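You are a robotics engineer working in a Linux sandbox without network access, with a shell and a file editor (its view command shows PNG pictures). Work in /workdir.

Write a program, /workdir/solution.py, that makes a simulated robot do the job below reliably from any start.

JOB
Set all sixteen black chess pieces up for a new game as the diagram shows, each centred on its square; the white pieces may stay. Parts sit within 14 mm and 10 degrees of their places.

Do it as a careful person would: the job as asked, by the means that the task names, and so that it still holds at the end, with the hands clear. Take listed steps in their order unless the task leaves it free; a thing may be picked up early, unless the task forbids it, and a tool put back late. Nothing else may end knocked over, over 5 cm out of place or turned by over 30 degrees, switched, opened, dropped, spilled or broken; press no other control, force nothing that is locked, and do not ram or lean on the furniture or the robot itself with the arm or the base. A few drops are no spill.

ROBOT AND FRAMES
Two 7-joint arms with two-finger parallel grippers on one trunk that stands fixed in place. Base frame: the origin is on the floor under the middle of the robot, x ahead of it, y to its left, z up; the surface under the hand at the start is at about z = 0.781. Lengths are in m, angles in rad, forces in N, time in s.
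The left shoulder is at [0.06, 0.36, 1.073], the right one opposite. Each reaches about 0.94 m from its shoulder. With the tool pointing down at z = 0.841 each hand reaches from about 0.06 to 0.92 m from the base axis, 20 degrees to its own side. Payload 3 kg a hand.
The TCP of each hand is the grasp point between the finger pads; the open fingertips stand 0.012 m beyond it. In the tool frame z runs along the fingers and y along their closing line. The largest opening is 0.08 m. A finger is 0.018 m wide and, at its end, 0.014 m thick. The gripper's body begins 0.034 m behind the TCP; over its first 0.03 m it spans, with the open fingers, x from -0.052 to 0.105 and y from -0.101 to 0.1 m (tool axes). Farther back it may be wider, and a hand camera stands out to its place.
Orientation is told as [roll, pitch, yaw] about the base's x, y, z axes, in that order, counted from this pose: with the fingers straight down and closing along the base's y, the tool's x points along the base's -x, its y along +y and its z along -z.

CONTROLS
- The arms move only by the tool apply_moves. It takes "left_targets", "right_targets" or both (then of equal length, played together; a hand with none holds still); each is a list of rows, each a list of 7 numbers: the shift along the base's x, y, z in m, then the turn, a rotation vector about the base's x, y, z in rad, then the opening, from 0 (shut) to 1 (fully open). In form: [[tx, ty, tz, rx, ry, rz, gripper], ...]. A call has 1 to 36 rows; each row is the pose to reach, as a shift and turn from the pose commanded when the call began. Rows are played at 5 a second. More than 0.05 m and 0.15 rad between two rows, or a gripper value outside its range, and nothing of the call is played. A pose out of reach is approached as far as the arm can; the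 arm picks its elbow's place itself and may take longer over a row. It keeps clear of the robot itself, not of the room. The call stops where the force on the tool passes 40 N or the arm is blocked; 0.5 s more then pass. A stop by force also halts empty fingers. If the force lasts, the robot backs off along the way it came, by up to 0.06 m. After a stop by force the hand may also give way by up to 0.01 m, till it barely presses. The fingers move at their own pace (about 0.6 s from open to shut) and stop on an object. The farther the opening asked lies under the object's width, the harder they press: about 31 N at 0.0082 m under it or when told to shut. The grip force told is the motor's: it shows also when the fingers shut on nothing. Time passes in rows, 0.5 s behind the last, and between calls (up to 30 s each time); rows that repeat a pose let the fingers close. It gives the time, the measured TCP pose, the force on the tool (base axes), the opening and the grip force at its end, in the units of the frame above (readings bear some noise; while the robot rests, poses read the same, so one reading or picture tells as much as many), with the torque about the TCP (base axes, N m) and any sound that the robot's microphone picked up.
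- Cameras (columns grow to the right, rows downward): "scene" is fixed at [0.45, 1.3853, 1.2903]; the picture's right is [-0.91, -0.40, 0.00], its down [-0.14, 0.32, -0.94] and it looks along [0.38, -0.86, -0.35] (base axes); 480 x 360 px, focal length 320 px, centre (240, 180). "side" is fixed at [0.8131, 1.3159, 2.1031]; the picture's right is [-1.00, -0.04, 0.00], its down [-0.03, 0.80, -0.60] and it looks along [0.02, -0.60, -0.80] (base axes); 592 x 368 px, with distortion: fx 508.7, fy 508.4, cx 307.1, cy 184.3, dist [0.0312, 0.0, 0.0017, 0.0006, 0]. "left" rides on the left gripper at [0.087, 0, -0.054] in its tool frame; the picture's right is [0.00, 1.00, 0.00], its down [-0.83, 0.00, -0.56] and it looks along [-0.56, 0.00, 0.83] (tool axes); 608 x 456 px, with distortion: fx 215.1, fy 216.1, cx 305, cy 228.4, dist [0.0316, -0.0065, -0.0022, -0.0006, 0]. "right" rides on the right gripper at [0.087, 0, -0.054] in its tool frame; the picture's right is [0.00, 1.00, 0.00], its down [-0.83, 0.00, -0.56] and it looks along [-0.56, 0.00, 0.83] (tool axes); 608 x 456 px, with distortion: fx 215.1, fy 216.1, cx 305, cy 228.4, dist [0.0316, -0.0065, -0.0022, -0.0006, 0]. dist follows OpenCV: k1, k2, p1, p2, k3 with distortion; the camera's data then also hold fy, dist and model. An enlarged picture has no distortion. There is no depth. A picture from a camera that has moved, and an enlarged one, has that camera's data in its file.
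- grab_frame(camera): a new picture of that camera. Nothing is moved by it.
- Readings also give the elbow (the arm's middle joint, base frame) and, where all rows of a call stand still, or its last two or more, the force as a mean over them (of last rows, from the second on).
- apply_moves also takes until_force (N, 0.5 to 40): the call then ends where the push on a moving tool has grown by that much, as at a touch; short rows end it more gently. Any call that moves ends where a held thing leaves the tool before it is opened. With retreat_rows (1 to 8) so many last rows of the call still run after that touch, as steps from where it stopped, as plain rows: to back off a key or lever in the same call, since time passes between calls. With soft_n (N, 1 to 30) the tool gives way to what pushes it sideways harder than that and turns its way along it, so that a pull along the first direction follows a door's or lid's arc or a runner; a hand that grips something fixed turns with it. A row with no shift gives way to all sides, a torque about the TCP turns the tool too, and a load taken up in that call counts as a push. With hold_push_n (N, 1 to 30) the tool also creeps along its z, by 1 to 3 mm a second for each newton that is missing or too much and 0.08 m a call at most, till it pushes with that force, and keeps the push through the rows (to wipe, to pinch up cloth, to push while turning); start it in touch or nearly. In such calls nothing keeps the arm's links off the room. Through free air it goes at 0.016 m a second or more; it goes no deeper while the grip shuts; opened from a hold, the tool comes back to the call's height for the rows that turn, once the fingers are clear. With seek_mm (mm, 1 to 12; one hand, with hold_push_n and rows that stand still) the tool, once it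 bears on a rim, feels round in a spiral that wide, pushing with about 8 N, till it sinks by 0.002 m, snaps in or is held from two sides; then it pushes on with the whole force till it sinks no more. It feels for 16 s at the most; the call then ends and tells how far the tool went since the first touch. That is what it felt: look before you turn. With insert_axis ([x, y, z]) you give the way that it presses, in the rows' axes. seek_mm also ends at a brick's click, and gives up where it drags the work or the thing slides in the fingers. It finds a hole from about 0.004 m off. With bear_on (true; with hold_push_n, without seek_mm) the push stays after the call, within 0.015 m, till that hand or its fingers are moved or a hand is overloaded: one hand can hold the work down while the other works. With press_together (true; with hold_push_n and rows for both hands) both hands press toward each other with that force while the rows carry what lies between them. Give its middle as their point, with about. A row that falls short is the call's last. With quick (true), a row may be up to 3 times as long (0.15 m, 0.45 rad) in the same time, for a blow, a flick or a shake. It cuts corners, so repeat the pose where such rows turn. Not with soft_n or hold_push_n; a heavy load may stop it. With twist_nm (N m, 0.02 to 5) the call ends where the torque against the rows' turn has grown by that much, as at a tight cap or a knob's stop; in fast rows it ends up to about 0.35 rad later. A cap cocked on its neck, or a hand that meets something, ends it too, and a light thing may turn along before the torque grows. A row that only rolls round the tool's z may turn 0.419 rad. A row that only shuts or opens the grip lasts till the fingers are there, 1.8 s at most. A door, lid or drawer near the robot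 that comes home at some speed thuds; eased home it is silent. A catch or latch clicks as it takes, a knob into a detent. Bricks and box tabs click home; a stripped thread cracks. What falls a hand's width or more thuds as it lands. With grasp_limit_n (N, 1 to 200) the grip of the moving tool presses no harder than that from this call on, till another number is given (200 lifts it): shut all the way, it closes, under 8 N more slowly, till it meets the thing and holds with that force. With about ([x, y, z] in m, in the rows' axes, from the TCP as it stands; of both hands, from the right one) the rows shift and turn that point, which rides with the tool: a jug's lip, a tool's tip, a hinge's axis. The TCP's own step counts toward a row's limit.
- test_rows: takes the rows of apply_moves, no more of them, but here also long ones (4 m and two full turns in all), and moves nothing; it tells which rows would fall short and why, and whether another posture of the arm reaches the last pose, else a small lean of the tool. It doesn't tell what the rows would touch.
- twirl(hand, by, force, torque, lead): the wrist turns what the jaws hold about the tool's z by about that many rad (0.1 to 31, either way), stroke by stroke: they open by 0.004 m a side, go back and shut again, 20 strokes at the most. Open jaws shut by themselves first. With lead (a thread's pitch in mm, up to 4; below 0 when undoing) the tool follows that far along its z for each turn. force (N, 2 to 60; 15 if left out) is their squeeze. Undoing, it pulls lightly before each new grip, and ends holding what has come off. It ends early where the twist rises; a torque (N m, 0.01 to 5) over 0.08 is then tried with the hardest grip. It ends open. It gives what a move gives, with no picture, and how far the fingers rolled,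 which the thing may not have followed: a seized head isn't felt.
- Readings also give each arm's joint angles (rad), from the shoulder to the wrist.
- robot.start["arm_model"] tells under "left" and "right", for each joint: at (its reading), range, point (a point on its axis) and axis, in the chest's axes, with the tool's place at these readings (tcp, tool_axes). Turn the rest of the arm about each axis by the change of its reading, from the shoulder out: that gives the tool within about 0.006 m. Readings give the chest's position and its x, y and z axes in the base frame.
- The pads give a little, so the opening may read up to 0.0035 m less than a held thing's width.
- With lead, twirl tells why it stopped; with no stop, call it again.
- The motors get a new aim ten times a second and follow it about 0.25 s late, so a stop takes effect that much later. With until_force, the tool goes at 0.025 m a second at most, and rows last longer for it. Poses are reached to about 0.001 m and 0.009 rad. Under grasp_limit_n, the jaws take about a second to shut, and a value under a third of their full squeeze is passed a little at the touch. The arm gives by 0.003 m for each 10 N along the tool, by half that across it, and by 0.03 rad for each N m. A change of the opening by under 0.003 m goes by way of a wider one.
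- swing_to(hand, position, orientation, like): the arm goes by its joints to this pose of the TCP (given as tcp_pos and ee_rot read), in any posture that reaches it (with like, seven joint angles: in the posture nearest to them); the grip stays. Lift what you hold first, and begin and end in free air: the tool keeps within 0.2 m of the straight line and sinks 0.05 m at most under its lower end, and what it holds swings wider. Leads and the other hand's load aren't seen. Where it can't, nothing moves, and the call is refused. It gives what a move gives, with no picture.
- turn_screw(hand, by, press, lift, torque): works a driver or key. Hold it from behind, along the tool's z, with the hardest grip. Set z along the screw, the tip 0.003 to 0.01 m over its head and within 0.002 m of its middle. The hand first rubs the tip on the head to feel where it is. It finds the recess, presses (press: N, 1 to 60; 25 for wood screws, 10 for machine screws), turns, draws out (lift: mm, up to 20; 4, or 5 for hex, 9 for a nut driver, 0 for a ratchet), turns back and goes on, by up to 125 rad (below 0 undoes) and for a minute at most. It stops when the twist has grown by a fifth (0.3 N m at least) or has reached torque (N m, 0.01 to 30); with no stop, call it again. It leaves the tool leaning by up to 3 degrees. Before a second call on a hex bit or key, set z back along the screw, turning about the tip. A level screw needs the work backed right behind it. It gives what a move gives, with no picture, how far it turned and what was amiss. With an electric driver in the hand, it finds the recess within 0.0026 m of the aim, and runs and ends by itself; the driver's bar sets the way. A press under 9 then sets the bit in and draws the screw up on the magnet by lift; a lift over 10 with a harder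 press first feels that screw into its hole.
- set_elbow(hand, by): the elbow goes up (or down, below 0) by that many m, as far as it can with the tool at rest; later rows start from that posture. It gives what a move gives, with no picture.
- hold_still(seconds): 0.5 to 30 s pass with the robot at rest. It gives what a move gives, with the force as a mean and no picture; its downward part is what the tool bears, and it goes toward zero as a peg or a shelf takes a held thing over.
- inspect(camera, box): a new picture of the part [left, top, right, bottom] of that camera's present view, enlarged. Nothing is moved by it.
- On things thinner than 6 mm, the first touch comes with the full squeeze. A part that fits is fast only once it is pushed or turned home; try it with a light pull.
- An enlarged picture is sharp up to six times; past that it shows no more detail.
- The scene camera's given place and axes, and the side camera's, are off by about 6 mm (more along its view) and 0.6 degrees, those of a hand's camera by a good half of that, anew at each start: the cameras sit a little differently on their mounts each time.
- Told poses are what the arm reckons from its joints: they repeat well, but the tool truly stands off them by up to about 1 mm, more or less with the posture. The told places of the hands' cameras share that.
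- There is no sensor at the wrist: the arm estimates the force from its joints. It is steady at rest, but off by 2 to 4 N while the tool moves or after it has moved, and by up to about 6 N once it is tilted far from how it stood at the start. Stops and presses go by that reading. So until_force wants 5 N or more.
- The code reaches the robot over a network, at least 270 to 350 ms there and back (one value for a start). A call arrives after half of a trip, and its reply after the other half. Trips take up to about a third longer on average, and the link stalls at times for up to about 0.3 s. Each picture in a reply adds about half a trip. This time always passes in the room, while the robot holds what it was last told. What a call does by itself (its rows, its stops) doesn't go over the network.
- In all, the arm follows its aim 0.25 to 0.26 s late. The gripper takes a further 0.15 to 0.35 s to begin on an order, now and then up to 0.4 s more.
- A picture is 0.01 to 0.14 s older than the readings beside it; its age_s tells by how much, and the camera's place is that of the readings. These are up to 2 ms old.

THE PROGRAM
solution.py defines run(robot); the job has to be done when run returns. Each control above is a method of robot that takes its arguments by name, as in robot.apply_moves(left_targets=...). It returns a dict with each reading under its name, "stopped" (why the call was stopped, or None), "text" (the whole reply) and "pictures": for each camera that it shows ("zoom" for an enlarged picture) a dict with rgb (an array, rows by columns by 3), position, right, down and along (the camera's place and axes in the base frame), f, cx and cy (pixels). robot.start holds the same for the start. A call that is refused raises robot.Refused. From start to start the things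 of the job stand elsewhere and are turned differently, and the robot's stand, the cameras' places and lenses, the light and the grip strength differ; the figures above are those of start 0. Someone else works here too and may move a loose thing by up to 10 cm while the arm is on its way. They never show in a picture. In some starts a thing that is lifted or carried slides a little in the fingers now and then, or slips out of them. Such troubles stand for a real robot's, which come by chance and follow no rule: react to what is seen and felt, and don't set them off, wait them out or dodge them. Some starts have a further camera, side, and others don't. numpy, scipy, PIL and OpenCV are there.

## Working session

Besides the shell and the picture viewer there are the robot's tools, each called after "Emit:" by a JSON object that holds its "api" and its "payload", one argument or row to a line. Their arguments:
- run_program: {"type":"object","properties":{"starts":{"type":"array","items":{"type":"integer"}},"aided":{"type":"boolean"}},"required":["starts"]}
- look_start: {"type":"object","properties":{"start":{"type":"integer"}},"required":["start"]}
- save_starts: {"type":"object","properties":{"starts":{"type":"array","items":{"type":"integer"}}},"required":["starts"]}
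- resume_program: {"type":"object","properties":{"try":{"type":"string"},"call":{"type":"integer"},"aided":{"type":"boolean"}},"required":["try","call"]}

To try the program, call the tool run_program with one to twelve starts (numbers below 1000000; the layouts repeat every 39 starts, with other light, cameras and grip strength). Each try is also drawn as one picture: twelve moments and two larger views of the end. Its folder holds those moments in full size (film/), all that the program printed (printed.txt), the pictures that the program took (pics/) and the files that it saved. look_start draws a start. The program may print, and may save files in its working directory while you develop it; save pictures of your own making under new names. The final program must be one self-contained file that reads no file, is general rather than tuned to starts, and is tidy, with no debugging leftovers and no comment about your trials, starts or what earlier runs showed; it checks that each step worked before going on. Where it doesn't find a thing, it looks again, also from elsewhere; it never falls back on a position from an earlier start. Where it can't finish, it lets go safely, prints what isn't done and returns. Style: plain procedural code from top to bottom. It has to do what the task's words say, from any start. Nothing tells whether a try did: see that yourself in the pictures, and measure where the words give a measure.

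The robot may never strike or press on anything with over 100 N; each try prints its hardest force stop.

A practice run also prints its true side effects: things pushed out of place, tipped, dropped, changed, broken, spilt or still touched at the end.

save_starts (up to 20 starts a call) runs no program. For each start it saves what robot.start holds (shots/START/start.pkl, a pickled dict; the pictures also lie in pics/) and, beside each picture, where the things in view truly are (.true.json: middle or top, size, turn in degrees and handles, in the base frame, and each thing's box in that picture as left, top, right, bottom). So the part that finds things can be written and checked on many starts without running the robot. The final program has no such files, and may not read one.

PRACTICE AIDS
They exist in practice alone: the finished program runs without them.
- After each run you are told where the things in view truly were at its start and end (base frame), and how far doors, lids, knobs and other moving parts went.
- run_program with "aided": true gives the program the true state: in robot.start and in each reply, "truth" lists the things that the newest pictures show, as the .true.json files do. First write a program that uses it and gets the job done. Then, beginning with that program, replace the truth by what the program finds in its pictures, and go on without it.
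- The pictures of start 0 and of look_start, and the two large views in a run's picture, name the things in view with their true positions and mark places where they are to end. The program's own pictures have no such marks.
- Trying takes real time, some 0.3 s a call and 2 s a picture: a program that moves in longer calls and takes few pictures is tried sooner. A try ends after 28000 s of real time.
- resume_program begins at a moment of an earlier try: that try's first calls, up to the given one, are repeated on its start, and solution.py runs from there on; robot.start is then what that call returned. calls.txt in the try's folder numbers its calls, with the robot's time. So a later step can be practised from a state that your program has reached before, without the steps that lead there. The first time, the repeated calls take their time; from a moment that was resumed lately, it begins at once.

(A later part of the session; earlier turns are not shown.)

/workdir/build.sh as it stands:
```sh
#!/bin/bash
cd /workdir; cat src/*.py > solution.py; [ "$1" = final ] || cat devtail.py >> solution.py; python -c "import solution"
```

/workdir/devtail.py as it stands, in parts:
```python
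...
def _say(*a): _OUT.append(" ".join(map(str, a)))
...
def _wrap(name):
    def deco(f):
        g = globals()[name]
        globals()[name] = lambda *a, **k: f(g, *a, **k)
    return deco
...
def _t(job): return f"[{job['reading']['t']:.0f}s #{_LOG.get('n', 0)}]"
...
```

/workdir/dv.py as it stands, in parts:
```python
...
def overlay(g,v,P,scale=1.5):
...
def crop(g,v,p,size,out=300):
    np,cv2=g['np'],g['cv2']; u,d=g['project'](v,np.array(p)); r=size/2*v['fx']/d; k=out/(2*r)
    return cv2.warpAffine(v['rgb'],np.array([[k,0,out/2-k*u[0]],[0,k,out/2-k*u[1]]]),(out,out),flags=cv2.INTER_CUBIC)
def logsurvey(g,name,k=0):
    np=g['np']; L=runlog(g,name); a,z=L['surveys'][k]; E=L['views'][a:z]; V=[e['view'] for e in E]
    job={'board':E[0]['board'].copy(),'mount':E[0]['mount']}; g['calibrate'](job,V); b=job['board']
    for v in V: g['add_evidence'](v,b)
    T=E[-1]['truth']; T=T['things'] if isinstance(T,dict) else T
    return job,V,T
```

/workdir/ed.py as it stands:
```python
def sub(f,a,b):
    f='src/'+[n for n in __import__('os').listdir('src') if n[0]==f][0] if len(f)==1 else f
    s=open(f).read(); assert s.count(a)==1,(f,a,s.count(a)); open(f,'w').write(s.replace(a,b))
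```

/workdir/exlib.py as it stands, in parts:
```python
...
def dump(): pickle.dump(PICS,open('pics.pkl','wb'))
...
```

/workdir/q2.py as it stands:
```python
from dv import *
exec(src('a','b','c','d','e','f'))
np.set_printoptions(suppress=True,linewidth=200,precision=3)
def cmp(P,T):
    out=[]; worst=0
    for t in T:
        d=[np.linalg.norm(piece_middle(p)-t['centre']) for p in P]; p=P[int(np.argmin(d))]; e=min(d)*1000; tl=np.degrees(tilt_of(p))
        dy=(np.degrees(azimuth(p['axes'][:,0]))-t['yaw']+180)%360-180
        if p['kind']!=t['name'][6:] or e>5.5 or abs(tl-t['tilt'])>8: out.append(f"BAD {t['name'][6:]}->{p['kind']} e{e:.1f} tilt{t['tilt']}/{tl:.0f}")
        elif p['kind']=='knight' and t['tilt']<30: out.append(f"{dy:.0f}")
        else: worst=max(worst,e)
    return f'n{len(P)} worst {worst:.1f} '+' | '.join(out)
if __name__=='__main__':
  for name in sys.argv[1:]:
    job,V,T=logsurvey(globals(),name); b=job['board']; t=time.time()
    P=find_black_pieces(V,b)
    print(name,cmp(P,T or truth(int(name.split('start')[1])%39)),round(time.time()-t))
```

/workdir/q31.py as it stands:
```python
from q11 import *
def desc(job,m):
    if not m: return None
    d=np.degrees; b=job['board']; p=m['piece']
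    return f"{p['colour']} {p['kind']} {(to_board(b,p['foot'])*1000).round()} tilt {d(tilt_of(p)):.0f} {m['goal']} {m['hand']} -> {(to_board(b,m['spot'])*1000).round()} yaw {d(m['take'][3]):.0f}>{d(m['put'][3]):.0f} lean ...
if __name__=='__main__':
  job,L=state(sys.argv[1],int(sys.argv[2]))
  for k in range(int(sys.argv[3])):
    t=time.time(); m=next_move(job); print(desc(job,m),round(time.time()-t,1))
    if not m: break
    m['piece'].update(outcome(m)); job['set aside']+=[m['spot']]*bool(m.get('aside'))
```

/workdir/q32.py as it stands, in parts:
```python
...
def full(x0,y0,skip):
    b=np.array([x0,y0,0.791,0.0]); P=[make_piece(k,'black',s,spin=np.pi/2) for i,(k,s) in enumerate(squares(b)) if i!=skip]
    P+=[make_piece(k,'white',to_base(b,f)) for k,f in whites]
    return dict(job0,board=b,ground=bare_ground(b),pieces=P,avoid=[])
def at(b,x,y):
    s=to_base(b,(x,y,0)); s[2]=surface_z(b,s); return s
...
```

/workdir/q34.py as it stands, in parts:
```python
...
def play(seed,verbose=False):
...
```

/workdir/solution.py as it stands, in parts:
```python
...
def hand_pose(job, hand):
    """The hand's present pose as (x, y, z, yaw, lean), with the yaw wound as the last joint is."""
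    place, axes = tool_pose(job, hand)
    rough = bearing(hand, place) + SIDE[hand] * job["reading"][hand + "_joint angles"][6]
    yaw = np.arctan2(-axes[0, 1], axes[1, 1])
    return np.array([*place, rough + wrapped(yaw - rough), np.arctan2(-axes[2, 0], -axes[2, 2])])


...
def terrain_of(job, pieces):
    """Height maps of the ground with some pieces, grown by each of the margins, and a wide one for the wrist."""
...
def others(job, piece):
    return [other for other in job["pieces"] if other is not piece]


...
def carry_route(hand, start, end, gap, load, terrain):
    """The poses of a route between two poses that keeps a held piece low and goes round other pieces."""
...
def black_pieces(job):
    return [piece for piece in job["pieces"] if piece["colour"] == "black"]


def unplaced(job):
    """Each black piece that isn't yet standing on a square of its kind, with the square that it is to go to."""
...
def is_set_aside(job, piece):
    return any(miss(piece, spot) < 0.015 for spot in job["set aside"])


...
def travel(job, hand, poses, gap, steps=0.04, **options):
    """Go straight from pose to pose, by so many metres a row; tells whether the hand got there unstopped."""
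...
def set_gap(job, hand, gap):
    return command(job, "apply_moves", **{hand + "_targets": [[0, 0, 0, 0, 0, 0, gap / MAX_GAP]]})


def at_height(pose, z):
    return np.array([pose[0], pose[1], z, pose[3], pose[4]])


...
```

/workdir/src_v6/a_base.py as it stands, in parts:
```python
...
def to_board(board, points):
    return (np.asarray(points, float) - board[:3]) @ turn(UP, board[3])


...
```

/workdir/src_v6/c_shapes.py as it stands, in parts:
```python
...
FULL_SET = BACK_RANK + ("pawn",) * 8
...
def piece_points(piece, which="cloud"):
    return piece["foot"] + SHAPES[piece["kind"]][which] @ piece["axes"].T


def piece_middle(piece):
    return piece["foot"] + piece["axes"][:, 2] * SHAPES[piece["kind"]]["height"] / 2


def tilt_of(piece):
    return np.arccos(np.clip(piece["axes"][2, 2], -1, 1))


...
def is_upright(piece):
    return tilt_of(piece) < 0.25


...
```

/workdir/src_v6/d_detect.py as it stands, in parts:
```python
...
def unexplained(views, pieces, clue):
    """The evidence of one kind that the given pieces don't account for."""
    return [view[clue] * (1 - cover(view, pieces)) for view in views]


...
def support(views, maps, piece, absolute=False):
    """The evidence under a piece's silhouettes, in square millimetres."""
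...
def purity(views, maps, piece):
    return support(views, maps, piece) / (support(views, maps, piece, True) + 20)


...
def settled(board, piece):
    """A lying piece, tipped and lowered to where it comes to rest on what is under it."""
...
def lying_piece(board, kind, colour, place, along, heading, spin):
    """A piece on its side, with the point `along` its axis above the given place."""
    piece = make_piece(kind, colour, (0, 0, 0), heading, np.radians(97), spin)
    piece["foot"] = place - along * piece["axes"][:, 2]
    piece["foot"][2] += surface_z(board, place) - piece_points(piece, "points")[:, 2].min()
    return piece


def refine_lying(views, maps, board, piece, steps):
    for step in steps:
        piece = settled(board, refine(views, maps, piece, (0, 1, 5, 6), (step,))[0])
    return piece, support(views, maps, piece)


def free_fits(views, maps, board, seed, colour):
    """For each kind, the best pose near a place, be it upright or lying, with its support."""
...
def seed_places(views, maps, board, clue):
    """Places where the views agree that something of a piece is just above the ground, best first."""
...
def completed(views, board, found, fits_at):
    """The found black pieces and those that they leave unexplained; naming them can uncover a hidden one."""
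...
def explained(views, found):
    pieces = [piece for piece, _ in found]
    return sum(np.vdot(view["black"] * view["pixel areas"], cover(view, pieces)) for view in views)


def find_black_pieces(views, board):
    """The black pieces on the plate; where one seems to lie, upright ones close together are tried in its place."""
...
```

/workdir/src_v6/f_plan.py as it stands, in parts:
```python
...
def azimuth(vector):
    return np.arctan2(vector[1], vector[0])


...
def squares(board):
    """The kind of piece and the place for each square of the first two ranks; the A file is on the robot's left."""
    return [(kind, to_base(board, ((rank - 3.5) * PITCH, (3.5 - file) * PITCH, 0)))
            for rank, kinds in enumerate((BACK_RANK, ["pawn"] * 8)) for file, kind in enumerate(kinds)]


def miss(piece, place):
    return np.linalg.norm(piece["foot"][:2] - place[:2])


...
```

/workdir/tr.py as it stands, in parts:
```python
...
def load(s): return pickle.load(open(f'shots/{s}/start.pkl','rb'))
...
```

```bash
cd /workdir && cat > r1.py <<'EOF'
from q2 import *
name='027_start697119'
job,V,T=logsurvey(globals(),name,0); b=job['board']
P=find_black_pieces(V,b)
pickle.dump((job,V,P),open('r1.pkl','wb'))
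def d(p): return f"{p['kind']} {(to_board(b,p['foot'])*1000).round()} t{np.degrees(tilt_of(p)):.0f} az{np.degrees(azimuth(p['axes'][:,2])):.0f}"
for p in P:
    maps=unexplained(V,[o for o in P if o is not p],'black')
    if to_board(b,p['foot'])[1]>0.06: print(d(p),round(support(V,maps,p)),round(purity(V,maps,p),2))
p=[p for p in P if not is_upright(p)][0]; rest=[o for o in P if o is not p]; maps=unexplained(V,rest,'black')
for seed in [p['foot']*[1,1,0]+[0,0,b[2]], *seed_places(V,maps,b,'black')[:3]]:
    F=free_fits(V,maps,b,seed,'black'); print((to_board(b,seed)*1000).round(),[(d(q),round(g),round(purity(V,maps,q),2)) for k,(q,g) in F.items() if k in('bishop','pawn')])
for az in (90,99,-81):
  q=lying_piece(b,'bishop','black',np.array([0.634,0.149,.8]),.033,np.radians(az),0); q,g=refine_lying(V,maps,b,q,(.003,.0015)); print('true',d(q),g,purity(V,maps,q))
ims=[]
for v in V:
    v2=dict(v,rgb=overlay(globals(),v,P,1)); ims.append(crop(globals(),v2,[0.634,0.149,.81],.16,300))
cv2.imwrite('sheet.png',np.vstack([np.hstack(ims[:4]),np.hstack(ims[4:8])])[...,::-1])
EOF
python r1.py
```

```text
rook [-191.  186.    0.] t0 az0 6560 0.94
pawn [-137.   79.    0.] t0 az0 4518 0.86
pawn [-137.  187.    0.] t0 az0 3520 0.89
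knight [-187.  134.    0.] t0 az0 6804 0.97
pawn [-136.  136.    0.] t0 az0 4184 0.89
bishop [-161.  126.    7.] t31 az159 3255 0.74
[-161.  126.    0.] [('pawn [-163.  118.   14.] t100 az93', 3696, np.float64(0.96)), ('bishop [-160.  118.   15.] t98 az102', 5244, np.float64(0.97))]
[-162.  128.    0.] [('pawn [-163.  118.   14.] t100 az93', 3701, np.float64(0.96)), ('bishop [-160.  118.   15.] t98 az102', 5252, np.float64(0.96))]
[-168.  158.    0.] [('pawn [-162.  119.   14.] t100 az95', 3713, np.float64(0.97)), ('bishop [-161.  119.   15.] t98 az102', 5248, np.float64(0.97))]
[ 178. -286.  -10.] [('pawn [ 192. -311.  -20.] t53 az123', 96, np.float64(0.28)), ('bishop [ 226. -333.  -41.] t0 az0', 120, np.float64(0.85))]
true bishop [-161.  118.   15.] t98 az102 5211.694180292082 0.9566023104830879
true bishop [-161.  118.   15.] t98 az102 5224.279243925031 0.96094829040461
true bishop [-175.  169.   15.] t98 az-72 3007.2610136012254 0.6426983885652686
```

View /workdir/sheet.png

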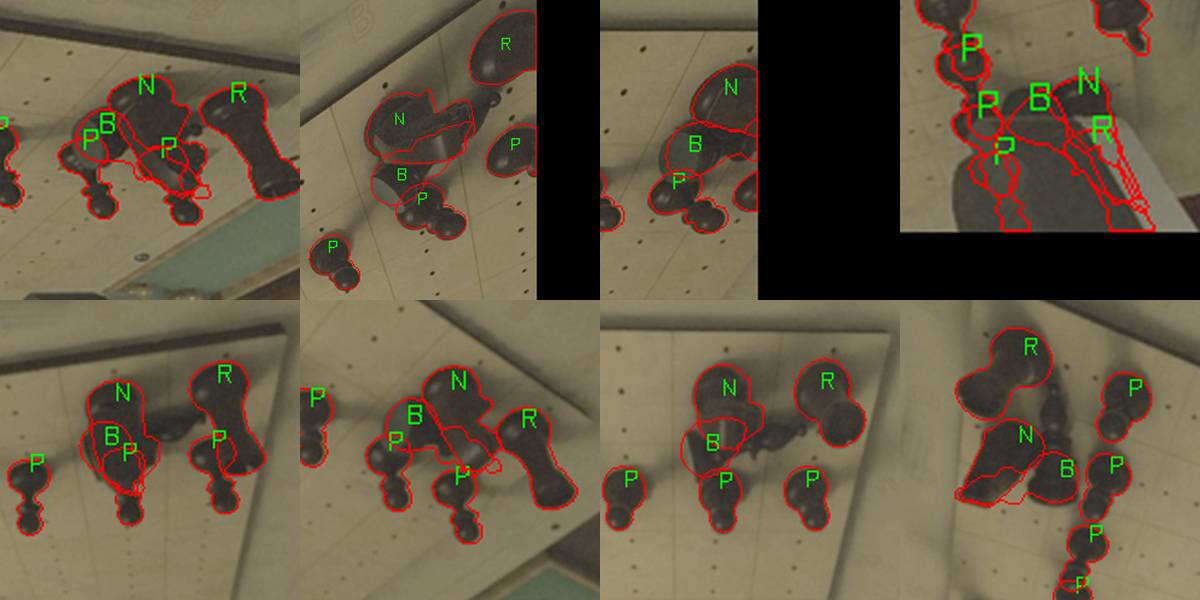

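```bash
cd /workdir && python - <<'EOF'
from ed import sub
sub('d','''def find_black_pieces(views, board):
    """The black pieces on the plate; where one seems to lie, upright ones close together are tried in its place."""
    found = completed(views, board, [], free_fits)
    for middle in [piece_middle(piece) for piece, _ in found if not is_upright(piece)]:
        rest = [(piece, fits) for piece, fits in found if np.linalg.norm(piece_middle(piece) - middle) > 0.04]
        found = max(found, completed(views, board, rest, standing_fits), key=lambda option: explained(views, option))
''','''def reconsidered(views, board, found):
    """The found pieces, with each one that fits poorly sought afresh now that its neighbours are known."""
    for place in [piece_middle(piece) for piece, _ in found]:
        (piece, _), *rest = sorted(found, key=lambda entry: np.linalg.norm(piece_middle(entry[0]) - place))
        if purity(views, unexplained(views, [other for other, _ in rest], "black"), piece) < 0.8:
            found = max(found, completed(views, board, rest, free_fits), key=lambda option: explained(views, option))
    return found


def find_black_pieces(views, board):
    """The black pieces on the plate; where one seems to lie, upright ones close together are tried in its place."""
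    found = reconsidered(views, board, completed(views, board, [], free_fits))
    for middle in [piece_middle(piece) for piece, _ in found if not is_upright(piece)]:
        rest = [(piece, fits) for piece, fits in found if np.linalg.norm(piece_middle(piece) - middle) > 0.04]
        other = reconsidered(views, board, completed(views, board, rest, standing_fits))
        found = max(found, other, key=lambda option: explained(views, option))
''')
EOF
cat > r2.py <<'EOF'
from q2 import *
import os
for a in sys.argv[1:]:
    name,k=a.split(':'); L=pickle.load(open(f'runs/{name}/log.pkl','rb'))
    for k in (range(len(L['surveys'])) if k=='*' else map(int,k.split(','))):
        job,V,T=logsurvey(globals(),name,k); b=job['board']; a,z=L['surveys'][k]; T={}
        for e in L['views'][a:z]:
            for x in (e['truth']['things'] if isinstance(e['truth'],dict) else e['truth'] or []): T[x['name'],tuple(np.round(x['centre'],2))]=x
        t=time.process_time(); P=find_black_pieces(V,b); t=time.process_time()-t
        pu=sorted(round(float(purity(V,unexplained(V,[o for o in P if o is not p],'black'),p)),2) for p in P)
        print(name,k,cmp(P,list(T.values())),f'{t:.0f}s',pu[:4],flush=True)
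EOF
(python r2.py 027_start697119:0,1,2,3,4 > o1.txt 2>&1 &  python r2.py 027_start697119:5,6,7,8,9 > o2.txt 2>&1; wait); cat o1.txt o2.txt
```

```text
027_start697119 0 n16 worst 2.6 -1 | 1 84s [0.71, 0.79, 0.82, 0.84]
027_start697119 1 n16 worst 2.7 -1 | -0 66s [0.79, 0.82, 0.85, 0.85]
027_start697119 2 n16 worst 3.1 0 | BAD bishop->bishop e8.3 tilt98/98 | -0 | BAD pawn->bishop e29.3 tilt0/98 50s [0.61, 0.78, 0.79, 0.82]
027_start697119 3 n16 worst 2.3 -0 | 2 41s [0.8, 0.82, 0.86, 0.86]
027_start697119 4 n16 worst 2.3 -1 | 0 42s [0.82, 0.85, 0.86, 0.86]
027_start697119 5 n16 worst 3.0 -2 | -0 63s [0.78, 0.78, 0.83, 0.84]
027_start697119 6 n16 worst 2.4 0 | 2 41s [0.8, 0.82, 0.86, 0.87]
027_start697119 7 n16 worst 2.4 -0 | 1 59s [0.83, 0.85, 0.86, 0.87]
027_start697119 8 n16 worst 2.9 -1 | BAD bishop->bishop e19.1 tilt98/98 | -0 | BAD pawn->bishop e33.4 tilt0/98 49s [0.36, 0.78, 0.78, 0.83]
027_start697119 9 n16 worst 2.7 -1 | 2 55s [0.71, 0.8, 0.85, 0.86]
```

```bash
cd /workdir && cat > r3.py <<'EOF'
from q2 import *
job,V,T=logsurvey(globals(),sys.argv[1],int(sys.argv[2])); b=job['board']
def d(p): return f"{p['kind']} {(to_board(b,p['foot'])*1000).round()[:2]} t{np.degrees(tilt_of(p)):.0f} az{np.degrees(azimuth(p['axes'][:,2])):.0f}"
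def show(tag,F,t):
    P=[p for p,_ in F]; print(tag,len(F),round(explained(V,F)),f'{time.process_time()-t:.0f}s',[(d(p),round(float(purity(V,unexplained(V,[o for o in P if o is not p],'black'),p)),2)) for p in P if to_board(b,p['foot'])[1]>0.1 and to_board(b,p['foot'])[0]>-.2])
_c=completed
def completed(v,bb,f,fits):
    t=time.process_time(); r=_c(v,bb,f,fits); show(f'{len(f)} {fits.__name__}',r,t); return r
find_black_pieces(V,b)
EOF
(python r3.py 027_start697119 2 > o1.txt 2>&1 &  python r3.py 027_start697119 8 > o2.txt 2>&1; wait); cat o1.txt; echo; cat o2.txt
```

```text
(no output)
```

```bash
cd /workdir && sed -i 's/^find_black_pieces(V,b)/import q2; q2.completed=completed; find_black_pieces(V,b)/' r3.py && (python r3.py 027_start697119 2 > o1.txt 2>&1 &  python r3.py 027_start697119 8 > o2.txt 2>&1; wait); cat o1.txt; echo; cat o2.txt
```

```text
0 free_fits 15 100975 14s [('knight [-150.  126.] t98 az166', 0.91), ('bishop [-132.  129.] t98 az143', 0.65), ('pawn [-138.  187.] t0 az0', 0.84)]
14 free_fits 15 100970 6s [('knight [-149.  128.] t98 az172', 0.91), ('pawn [-138.  187.] t0 az0', 0.84), ('bishop [-132.  130.] t98 az143', 0.64)]
14 free_fits 15 101172 6s [('knight [-149.  127.] t98 az169', 0.88), ('pawn [-136.  136.] t0 az0', 0.87), ('pawn [-138.  187.] t0 az0', 0.84)]
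14 free_fits 15 101218 6s [('knight [-152.  125.] t98 az163', 0.85), ('pawn [-136.  136.] t0 az0', 0.88), ('pawn [-138.  187.] t0 az0', 0.84)]
14 standing_fits 16 102130 4s [('pawn [-136.  136.] t0 az0', 0.9), ('pawn [-138.  187.] t0 az0', 0.82), ('knight [-188.  134.] t0 az0', 0.96), ('bishop [-163.  130.] t0 az0', 0.27)]
15 free_fits 16 102395 5s [('pawn [-162.  128.] t0 az0', 0.76), ('bishop [-134.  129.] t98 az137', 0.63), ('knight [-188.  134.] t0 az0', 0.96), ('pawn [-138.  187.] t0 az0', 0.82)]
15 free_fits 15 99539 2s [('bishop [-134.  129.] t98 az137', 0.6), ('pawn [-138.  187.] t0 az0', 0.82), ('knight [-188.  134.] t0 az0', 0.96)]
15 free_fits 16 102857 6s [('pawn [-161.  124.] t31 az160', 0.86), ('knight [-188.  134.] t0 az0', 0.97), ('bishop [-133.  128.] t98 az140', 0.61), ('pawn [-138.  187.] t0 az0', 0.82)]

0 free_fits 15 101012 14s [('knight [-150.  126.] t98 az166', 0.85), ('pawn [-136.  136.] t0 az0', 0.86), ('bishop [-137.  191.] t98 az-138', 0.53)]
14 free_fits 15 101094 7s [('pawn [-136.  136.] t0 az0', 0.86), ('knight [-150.  127.] t99 az170', 0.85), ('pawn [-138.  186.] t0 az0', 0.83)]
14 free_fits 15 101047 6s [('knight [-150.  127.] t98 az167', 0.85), ('pawn [-136.  136.] t0 az0', 0.86), ('bishop [-137.  190.] t98 az-138', 0.53)]
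14 standing_fits 16 102787 4s [('pawn [-136.  136.] t0 az0', 0.88), ('bishop [-137.  190.] t98 az-138', 0.36), ('knight [-188.  134.] t0 az0', 0.96), ('pawn [-161.  125.] t33 az172', 0.84)]
15 free_fits 16 102787 5s [('pawn [-161.  126.] t33 az174', 0.85), ('pawn [-136.  136.] t0 az0', 0.88), ('knight [-188.  134.] t0 az0', 0.96), ('bishop [-137.  190.] t98 az-138', 0.36)]
15 free_fits 16 102644 5s [('rook [-131.  131.] t95 az151', 0.6), ('pawn [-161.  126.] t33 az174', 0.88), ('knight [-188.  134.] t0 az0', 0.96), ('pawn [-137.  187.] t0 az0', 0.82)]
15 free_fits 16 102790 5s [('pawn [-161.  126.] t33 az174', 0.85), ('pawn [-136.  136.] t0 az0', 0.88), ('knight [-188.  134.] t0 az0', 0.96), ('bishop [-137.  190.] t98 az-138', 0.36)]
```

```bash
cd /workdir && cp src_v6/d_detect.py src/ && python - <<'EOF'
from ed import sub
sub('d','''def find_black_pieces(views, board):
    """The black pieces on the plate; where one seems to lie, upright ones close together are tried in its place."""
    found = completed(views, board, [], free_fits)
    for middle in [piece_middle(piece) for piece, _ in found if not is_upright(piece)]:
        rest = [(piece, fits) for piece, fits in found if np.linalg.norm(piece_middle(piece) - middle) > 0.04]
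        found = max(found, completed(views, board, rest, standing_fits), key=lambda option: explained(views, option))
''','''def stands_plainly(views, found, piece):
    """Whether one of the found pieces is upright and covers hardly any bare ground."""
    maps = unexplained(views, [other for other, _ in found if other is not piece], "black")
    return is_upright(piece) and purity(views, maps, piece) > 0.7


def sought_afresh(views, board, found, place):
    """Two other readings of the pieces about a place: all upright, or the plainly upright ones and then the rest."""

    def is_far(piece):
        return np.linalg.norm(piece_middle(piece) - place) > 0.07

    upright = completed(views, board, [(piece, fits) for piece, fits in found if is_far(piece)], standing_fits)
    plain = [(piece, fits) for piece, fits in upright if is_far(piece) or stands_plainly(views, upright, piece)]
    return upright, completed(views, board, plain, free_fits)


def find_black_pieces(views, board):
    """The black pieces on the plate; about each that doesn't plainly stand, other readings of the views are tried."""
    found = completed(views, board, [], free_fits)
    for place in [piece_middle(piece) for piece, _ in found if not stands_plainly(views, found, piece)]:
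        found = max(found, *sought_afresh(views, board, found, place), key=lambda option: explained(views, option))
''')
EOF
(python r2.py 027_start697119:0,1,2,3,4 > o1.txt 2>&1 &  python r2.py 027_start697119:5,6,7,8,9 > o2.txt 2>&1; wait); cat o1.txt o2.txt
```

```text
027_start697119 0 n16 worst 2.6 -1 | 1 40s [0.71, 0.79, 0.82, 0.84]
027_start697119 1 n16 worst 2.7 -1 | -0 47s [0.79, 0.82, 0.85, 0.85]
027_start697119 2 n16 worst 3.1 -1 | -0 36s [0.77, 0.79, 0.82, 0.83]
027_start697119 3 n16 worst 2.6 0 | 2 30s [0.8, 0.86, 0.86, 0.86]
027_start697119 4 n16 worst 2.3 -1 | 0 41s [0.82, 0.85, 0.86, 0.86]
027_start697119 5 n16 worst 3.0 -2 | -0 25s [0.78, 0.79, 0.83, 0.83]
027_start697119 6 n16 worst 2.4 0 | 2 30s [0.8, 0.82, 0.86, 0.87]
027_start697119 7 n16 worst 2.4 -1 | 1 63s [0.83, 0.85, 0.86, 0.87]
027_start697119 8 n16 worst 2.9 -2 | -0 36s [0.78, 0.78, 0.81, 0.83]
027_start697119 9 n16 worst 2.9 -1 | 2 35s [0.71, 0.8, 0.85, 0.86]
```

```bash
cd /workdir && cat q32.py | head -12 | cut -c1-250; cat > r4.py <<'EOF'
from q34 import *
import q34
def case(seed):
    r=np.random.default_rng(seed); x0=.85 if r.random()<.05 else .8; y0=r.uniform(-.1,.1); skip=int(r.integers(16))
    job=full(x0,y0,skip); job['set aside']=[]; b=job['board']; kind=FULL_SET[skip]; home=to_board(b,squares(b)[skip][1])[:2]
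    while True:
        xy=home+r.uniform(-.07,.07,2); p=settled(b,lying_piece(b,kind,'black',at(b,*xy),.02,r.uniform(-3.14,3.14),r.choice([-1,1,1,-1,0])*np.pi/2))
        pts=piece_points(p)
        if not -.2<xy[0]<-.11 or abs(xy[1])>.21: continue
        if all(cKDTree(piece_points(o)).query(pts)[0].min()>.001 for o in job['pieces'] if miss(o,p['foot'])<.13): break
    job['pieces'].append(p); return job,p
q34.case=case
if __name__=='__main__':
    if len(sys.argv)==2: play(int(sys.argv[1]),True)
    else:
        for s in range(int(sys.argv[1]),int(sys.argv[2])): play(s)
EOF
(timeout 550 python r4.py 0 25 > o1.txt 2>&1 &  timeout 550 python r4.py 25 50 > o2.txt 2>&1; wait); cat o1.txt o2.txt | sed 's/y0 //; s/tilt [0-9]* //; s/ \+/ /g'
```

```text
from q31 import *
job0,L=state('016_start57',50)
whites=[(p['kind'],to_board(job0['board'],p['foot'])) for p in job0['pieces'] if p['colour']=='white']
def full(x0,y0,skip):
    b=np.array([x0,y0,0.791,0.0]); P=[make_piece(k,'black',s,spin=np.pi/2) for i,(k,s) in enumerate(squares(b)) if i!=skip]
    P+=[make_piece(k,'white',to_base(b,f)) for k,f in whites]
    return dict(job0,board=b,ground=bare_ground(b),pieces=P,avoid=[])
def at(b,x,y):
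    s=to_base(b,(x,y,0)); s[2]=surface_z(b,s); return s
ST=[(-.255,y) for y in (-.255,-.189,-.135,-.081,.081,.135,.189,.255)]+[(x,s*.255) for x in (-.189,-.135,-.081,-.04) for s in (1,-1)]
if __name__=='__main__':
  kind=sys.argv[1]; skip={'pawn':12,'knight':6,'king':4,'rook':0}[kind]
0 -0.05 king [-132. -112. 18.] az 129 ccLSqq ok 15
1 0.09 rook [-168. 167. 15.] az -17 ccLSQqq ok 10
2 -0.04 knight [-154. -142. 14.] az 157 LSQ ok 8
3 -0.05 bishop [-148. 38. 15.] az 134 ccLSQqq ok 14
4 0.00 pawn [-155. -190. 14.] az 0 SQ ok 1
5 0.06 rook [-161. -117. 15.] az -98 ccLSqq ok 18
6 -0.03 pawn [-166. -135. 14.] az 48 cccLSqqq ok 26
7 0.08 pawn [-163. 124. 14.] az -88 ccLSQqq ok 14
8 0.10 bishop [-182. 76. 15.] az -141 cLSQq ok 9
9 -0.04 knight [-161. 87. 15.] az 87 cccLSQqqq ok 19
10 -0.06 pawn [-129. -68. 14.] az 64 cLSQq ok 13
11 -0.00 pawn [-164. 120. 14.] az 59 cLSQq ok 8
12 0.09 knight [-162. 130. 14.] az 76 cLSQq ok 11
13 0.07 knight [-211. 144. 15.] az -13 cLLSQq ok 9
14 -0.03 knight [-152. 188. 15.] az 124 LSQ ok 3
15 0.06 queen [-178. 11. 17.] az -15 cccLSqqq ok 7
16 -0.01 pawn [-164. -12. 14.] az 29 ccLLSQqq ok 13
17 -0.07 rook [-187. -168. 15.] az 5 cLLSq ok 17
18 0.04 pawn [-134. -67. 14.] az -9 cLSQq ok 15
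19 0.09 knight [-188. -119. 14.] az 43 cLSQq ok 21
20 -0.01 pawn [-114. -139. 14.] az -154 cLSq ok 4
21 0.02 rook [-216. -160. 15.] az -21 ccLLSqq ok 20
22 -0.06 pawn [ -94. -196. 14.] az 175 LS ok 7
23 0.03 king [-164. -29. 18.] az 87 ccLSqq ok 16
24 -0.02 pawn [-152. -26. 14.] az 25 ccLSQqq ok 16
25 -0.10 queen [-106. 81. 17.] az -136 cLLSQq ok 7
26 -0.05 knight [-169. -162. 15.] az 166 cLSQq ok 12
27 -0.04 pawn [-130. -195. 14.] az 25 LS ok 7
28 0.08 pawn [-151. -55. 14.] az 114 ccccSQqqqq ok 27
29 0.00 queen [-147. 3. 17.] az -2 ccLSQqq ok 10
30 -0.01 knight [-205. -110. 15.] az -60 cLSQq ok 6
31 -0.09 pawn [-120. 165. 14.] az -166 cLSQq ok 6
32 0.01 knight [-171. -123. 15.] az 153 ccLSQqq ok 15
33 0.01 pawn [-182. -53. 14.] az -51 ccLSQqq ok 10
34 0.07 knight [-163. 114. 15.] az 104 cLSqSQ ok 4
35 -0.01 pawn [-108. -113. 14.] az -143 cLSQq ok 7
36 -0.02 rook [-110. -168. 15.] az -172 cLSq ok 11
37 0.03 king [-143. 7. 18.] az -101 ccLSqq ok 15
38 -0.05 knight [-166. -137. 15.] az -78 ccSQqq ok 4
39 0.01 pawn [-157. -35. 14.] az 105 ccLSQqq ok 21
40 0.04 rook [-159. -206. 15.] az 94 cLSq ok 12
41 0.05 pawn [-144. 58. 14.] az -58 ccLSQqq ok 22
42 -0.01 knight [-133. -159. 15.] az 169 ccLSQqq ok 18
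43 -0.09 pawn [-173. 94. 14.] az -65 ccLSQqq ok 16
44 -0.05 pawn [-157. 50. 14.] az 172 ccLLSQqq ok 17
45 0.01 pawn [-119. 210. 14.] az -99 LS ok 7
46 -0.08 pawn [-135. 186. 14.] az 0 S ok 0
47 0.05 knight [-190. -103. 15.] az -85 ccLSQqq ok 12
48 0.02 pawn [-120. 65. 14.] az 98 cLSQq ok 12
49 0.02 rook [-180. 160. 15.] az 66 cSq ok 2
```

```bash
cd /workdir && cat > droptail.py <<'EOF'
_DROP = {"n": 0, "rng": None}
@_wrap("carry")
def _(g, job, move, load, end):
    if _DROP["rng"] is None:
        _DROP["rng"] = r = np.random.default_rng(int(job["reading"]["t"] * 1000)); _DROP["at"] = [int(r.integers(9, 12)), int(r.integers(12, 15)), int(r.integers(15, 17))]
    placed = len(black_pieces(job)) - len(unplaced(job))
    if move["goal"] == "square" and _DROP["at"] and placed + 1 >= _DROP["at"][0] and all(is_upright(p) for p in job["pieces"]) and not any(is_set_aside(job, p) for p in job["pieces"]):
        _DROP["at"].pop(0); r = _DROP["rng"]; hand = move["hand"]
        route, _e = carry_route(hand, hand_pose(job, hand), end, move["opening"], load, terrain_of(job, others(job, move["piece"])))
        a = route[2] + r.uniform(0.0, 0.9) * (route[3] - route[2]); a[2] += r.uniform(0, 0.01)
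        travel(job, hand, [*route[:3], a], 0.0, 0.025)
        b = route[3].copy(); b[2] = a[2]; b[4] += r.choice([-1, 1]) * 0.2
        c = a.copy(); c[4] = b[4]; travel(job, hand, [c], 0.0)
        travel(job, hand, [c + (b - c) * 0.5, b, b, b], 0.028, 0.008); travel(job, hand, [at_height(b, b[2] + 0.06)], 0.028); set_gap(job, hand, 0)
        _say(_t(job), "  DROP"); return False
    return g(job, move, load, end)
EOF
./build.sh; cat droptail.py >> solution.py; python -c "import solution"
```

```text
(no output)
```

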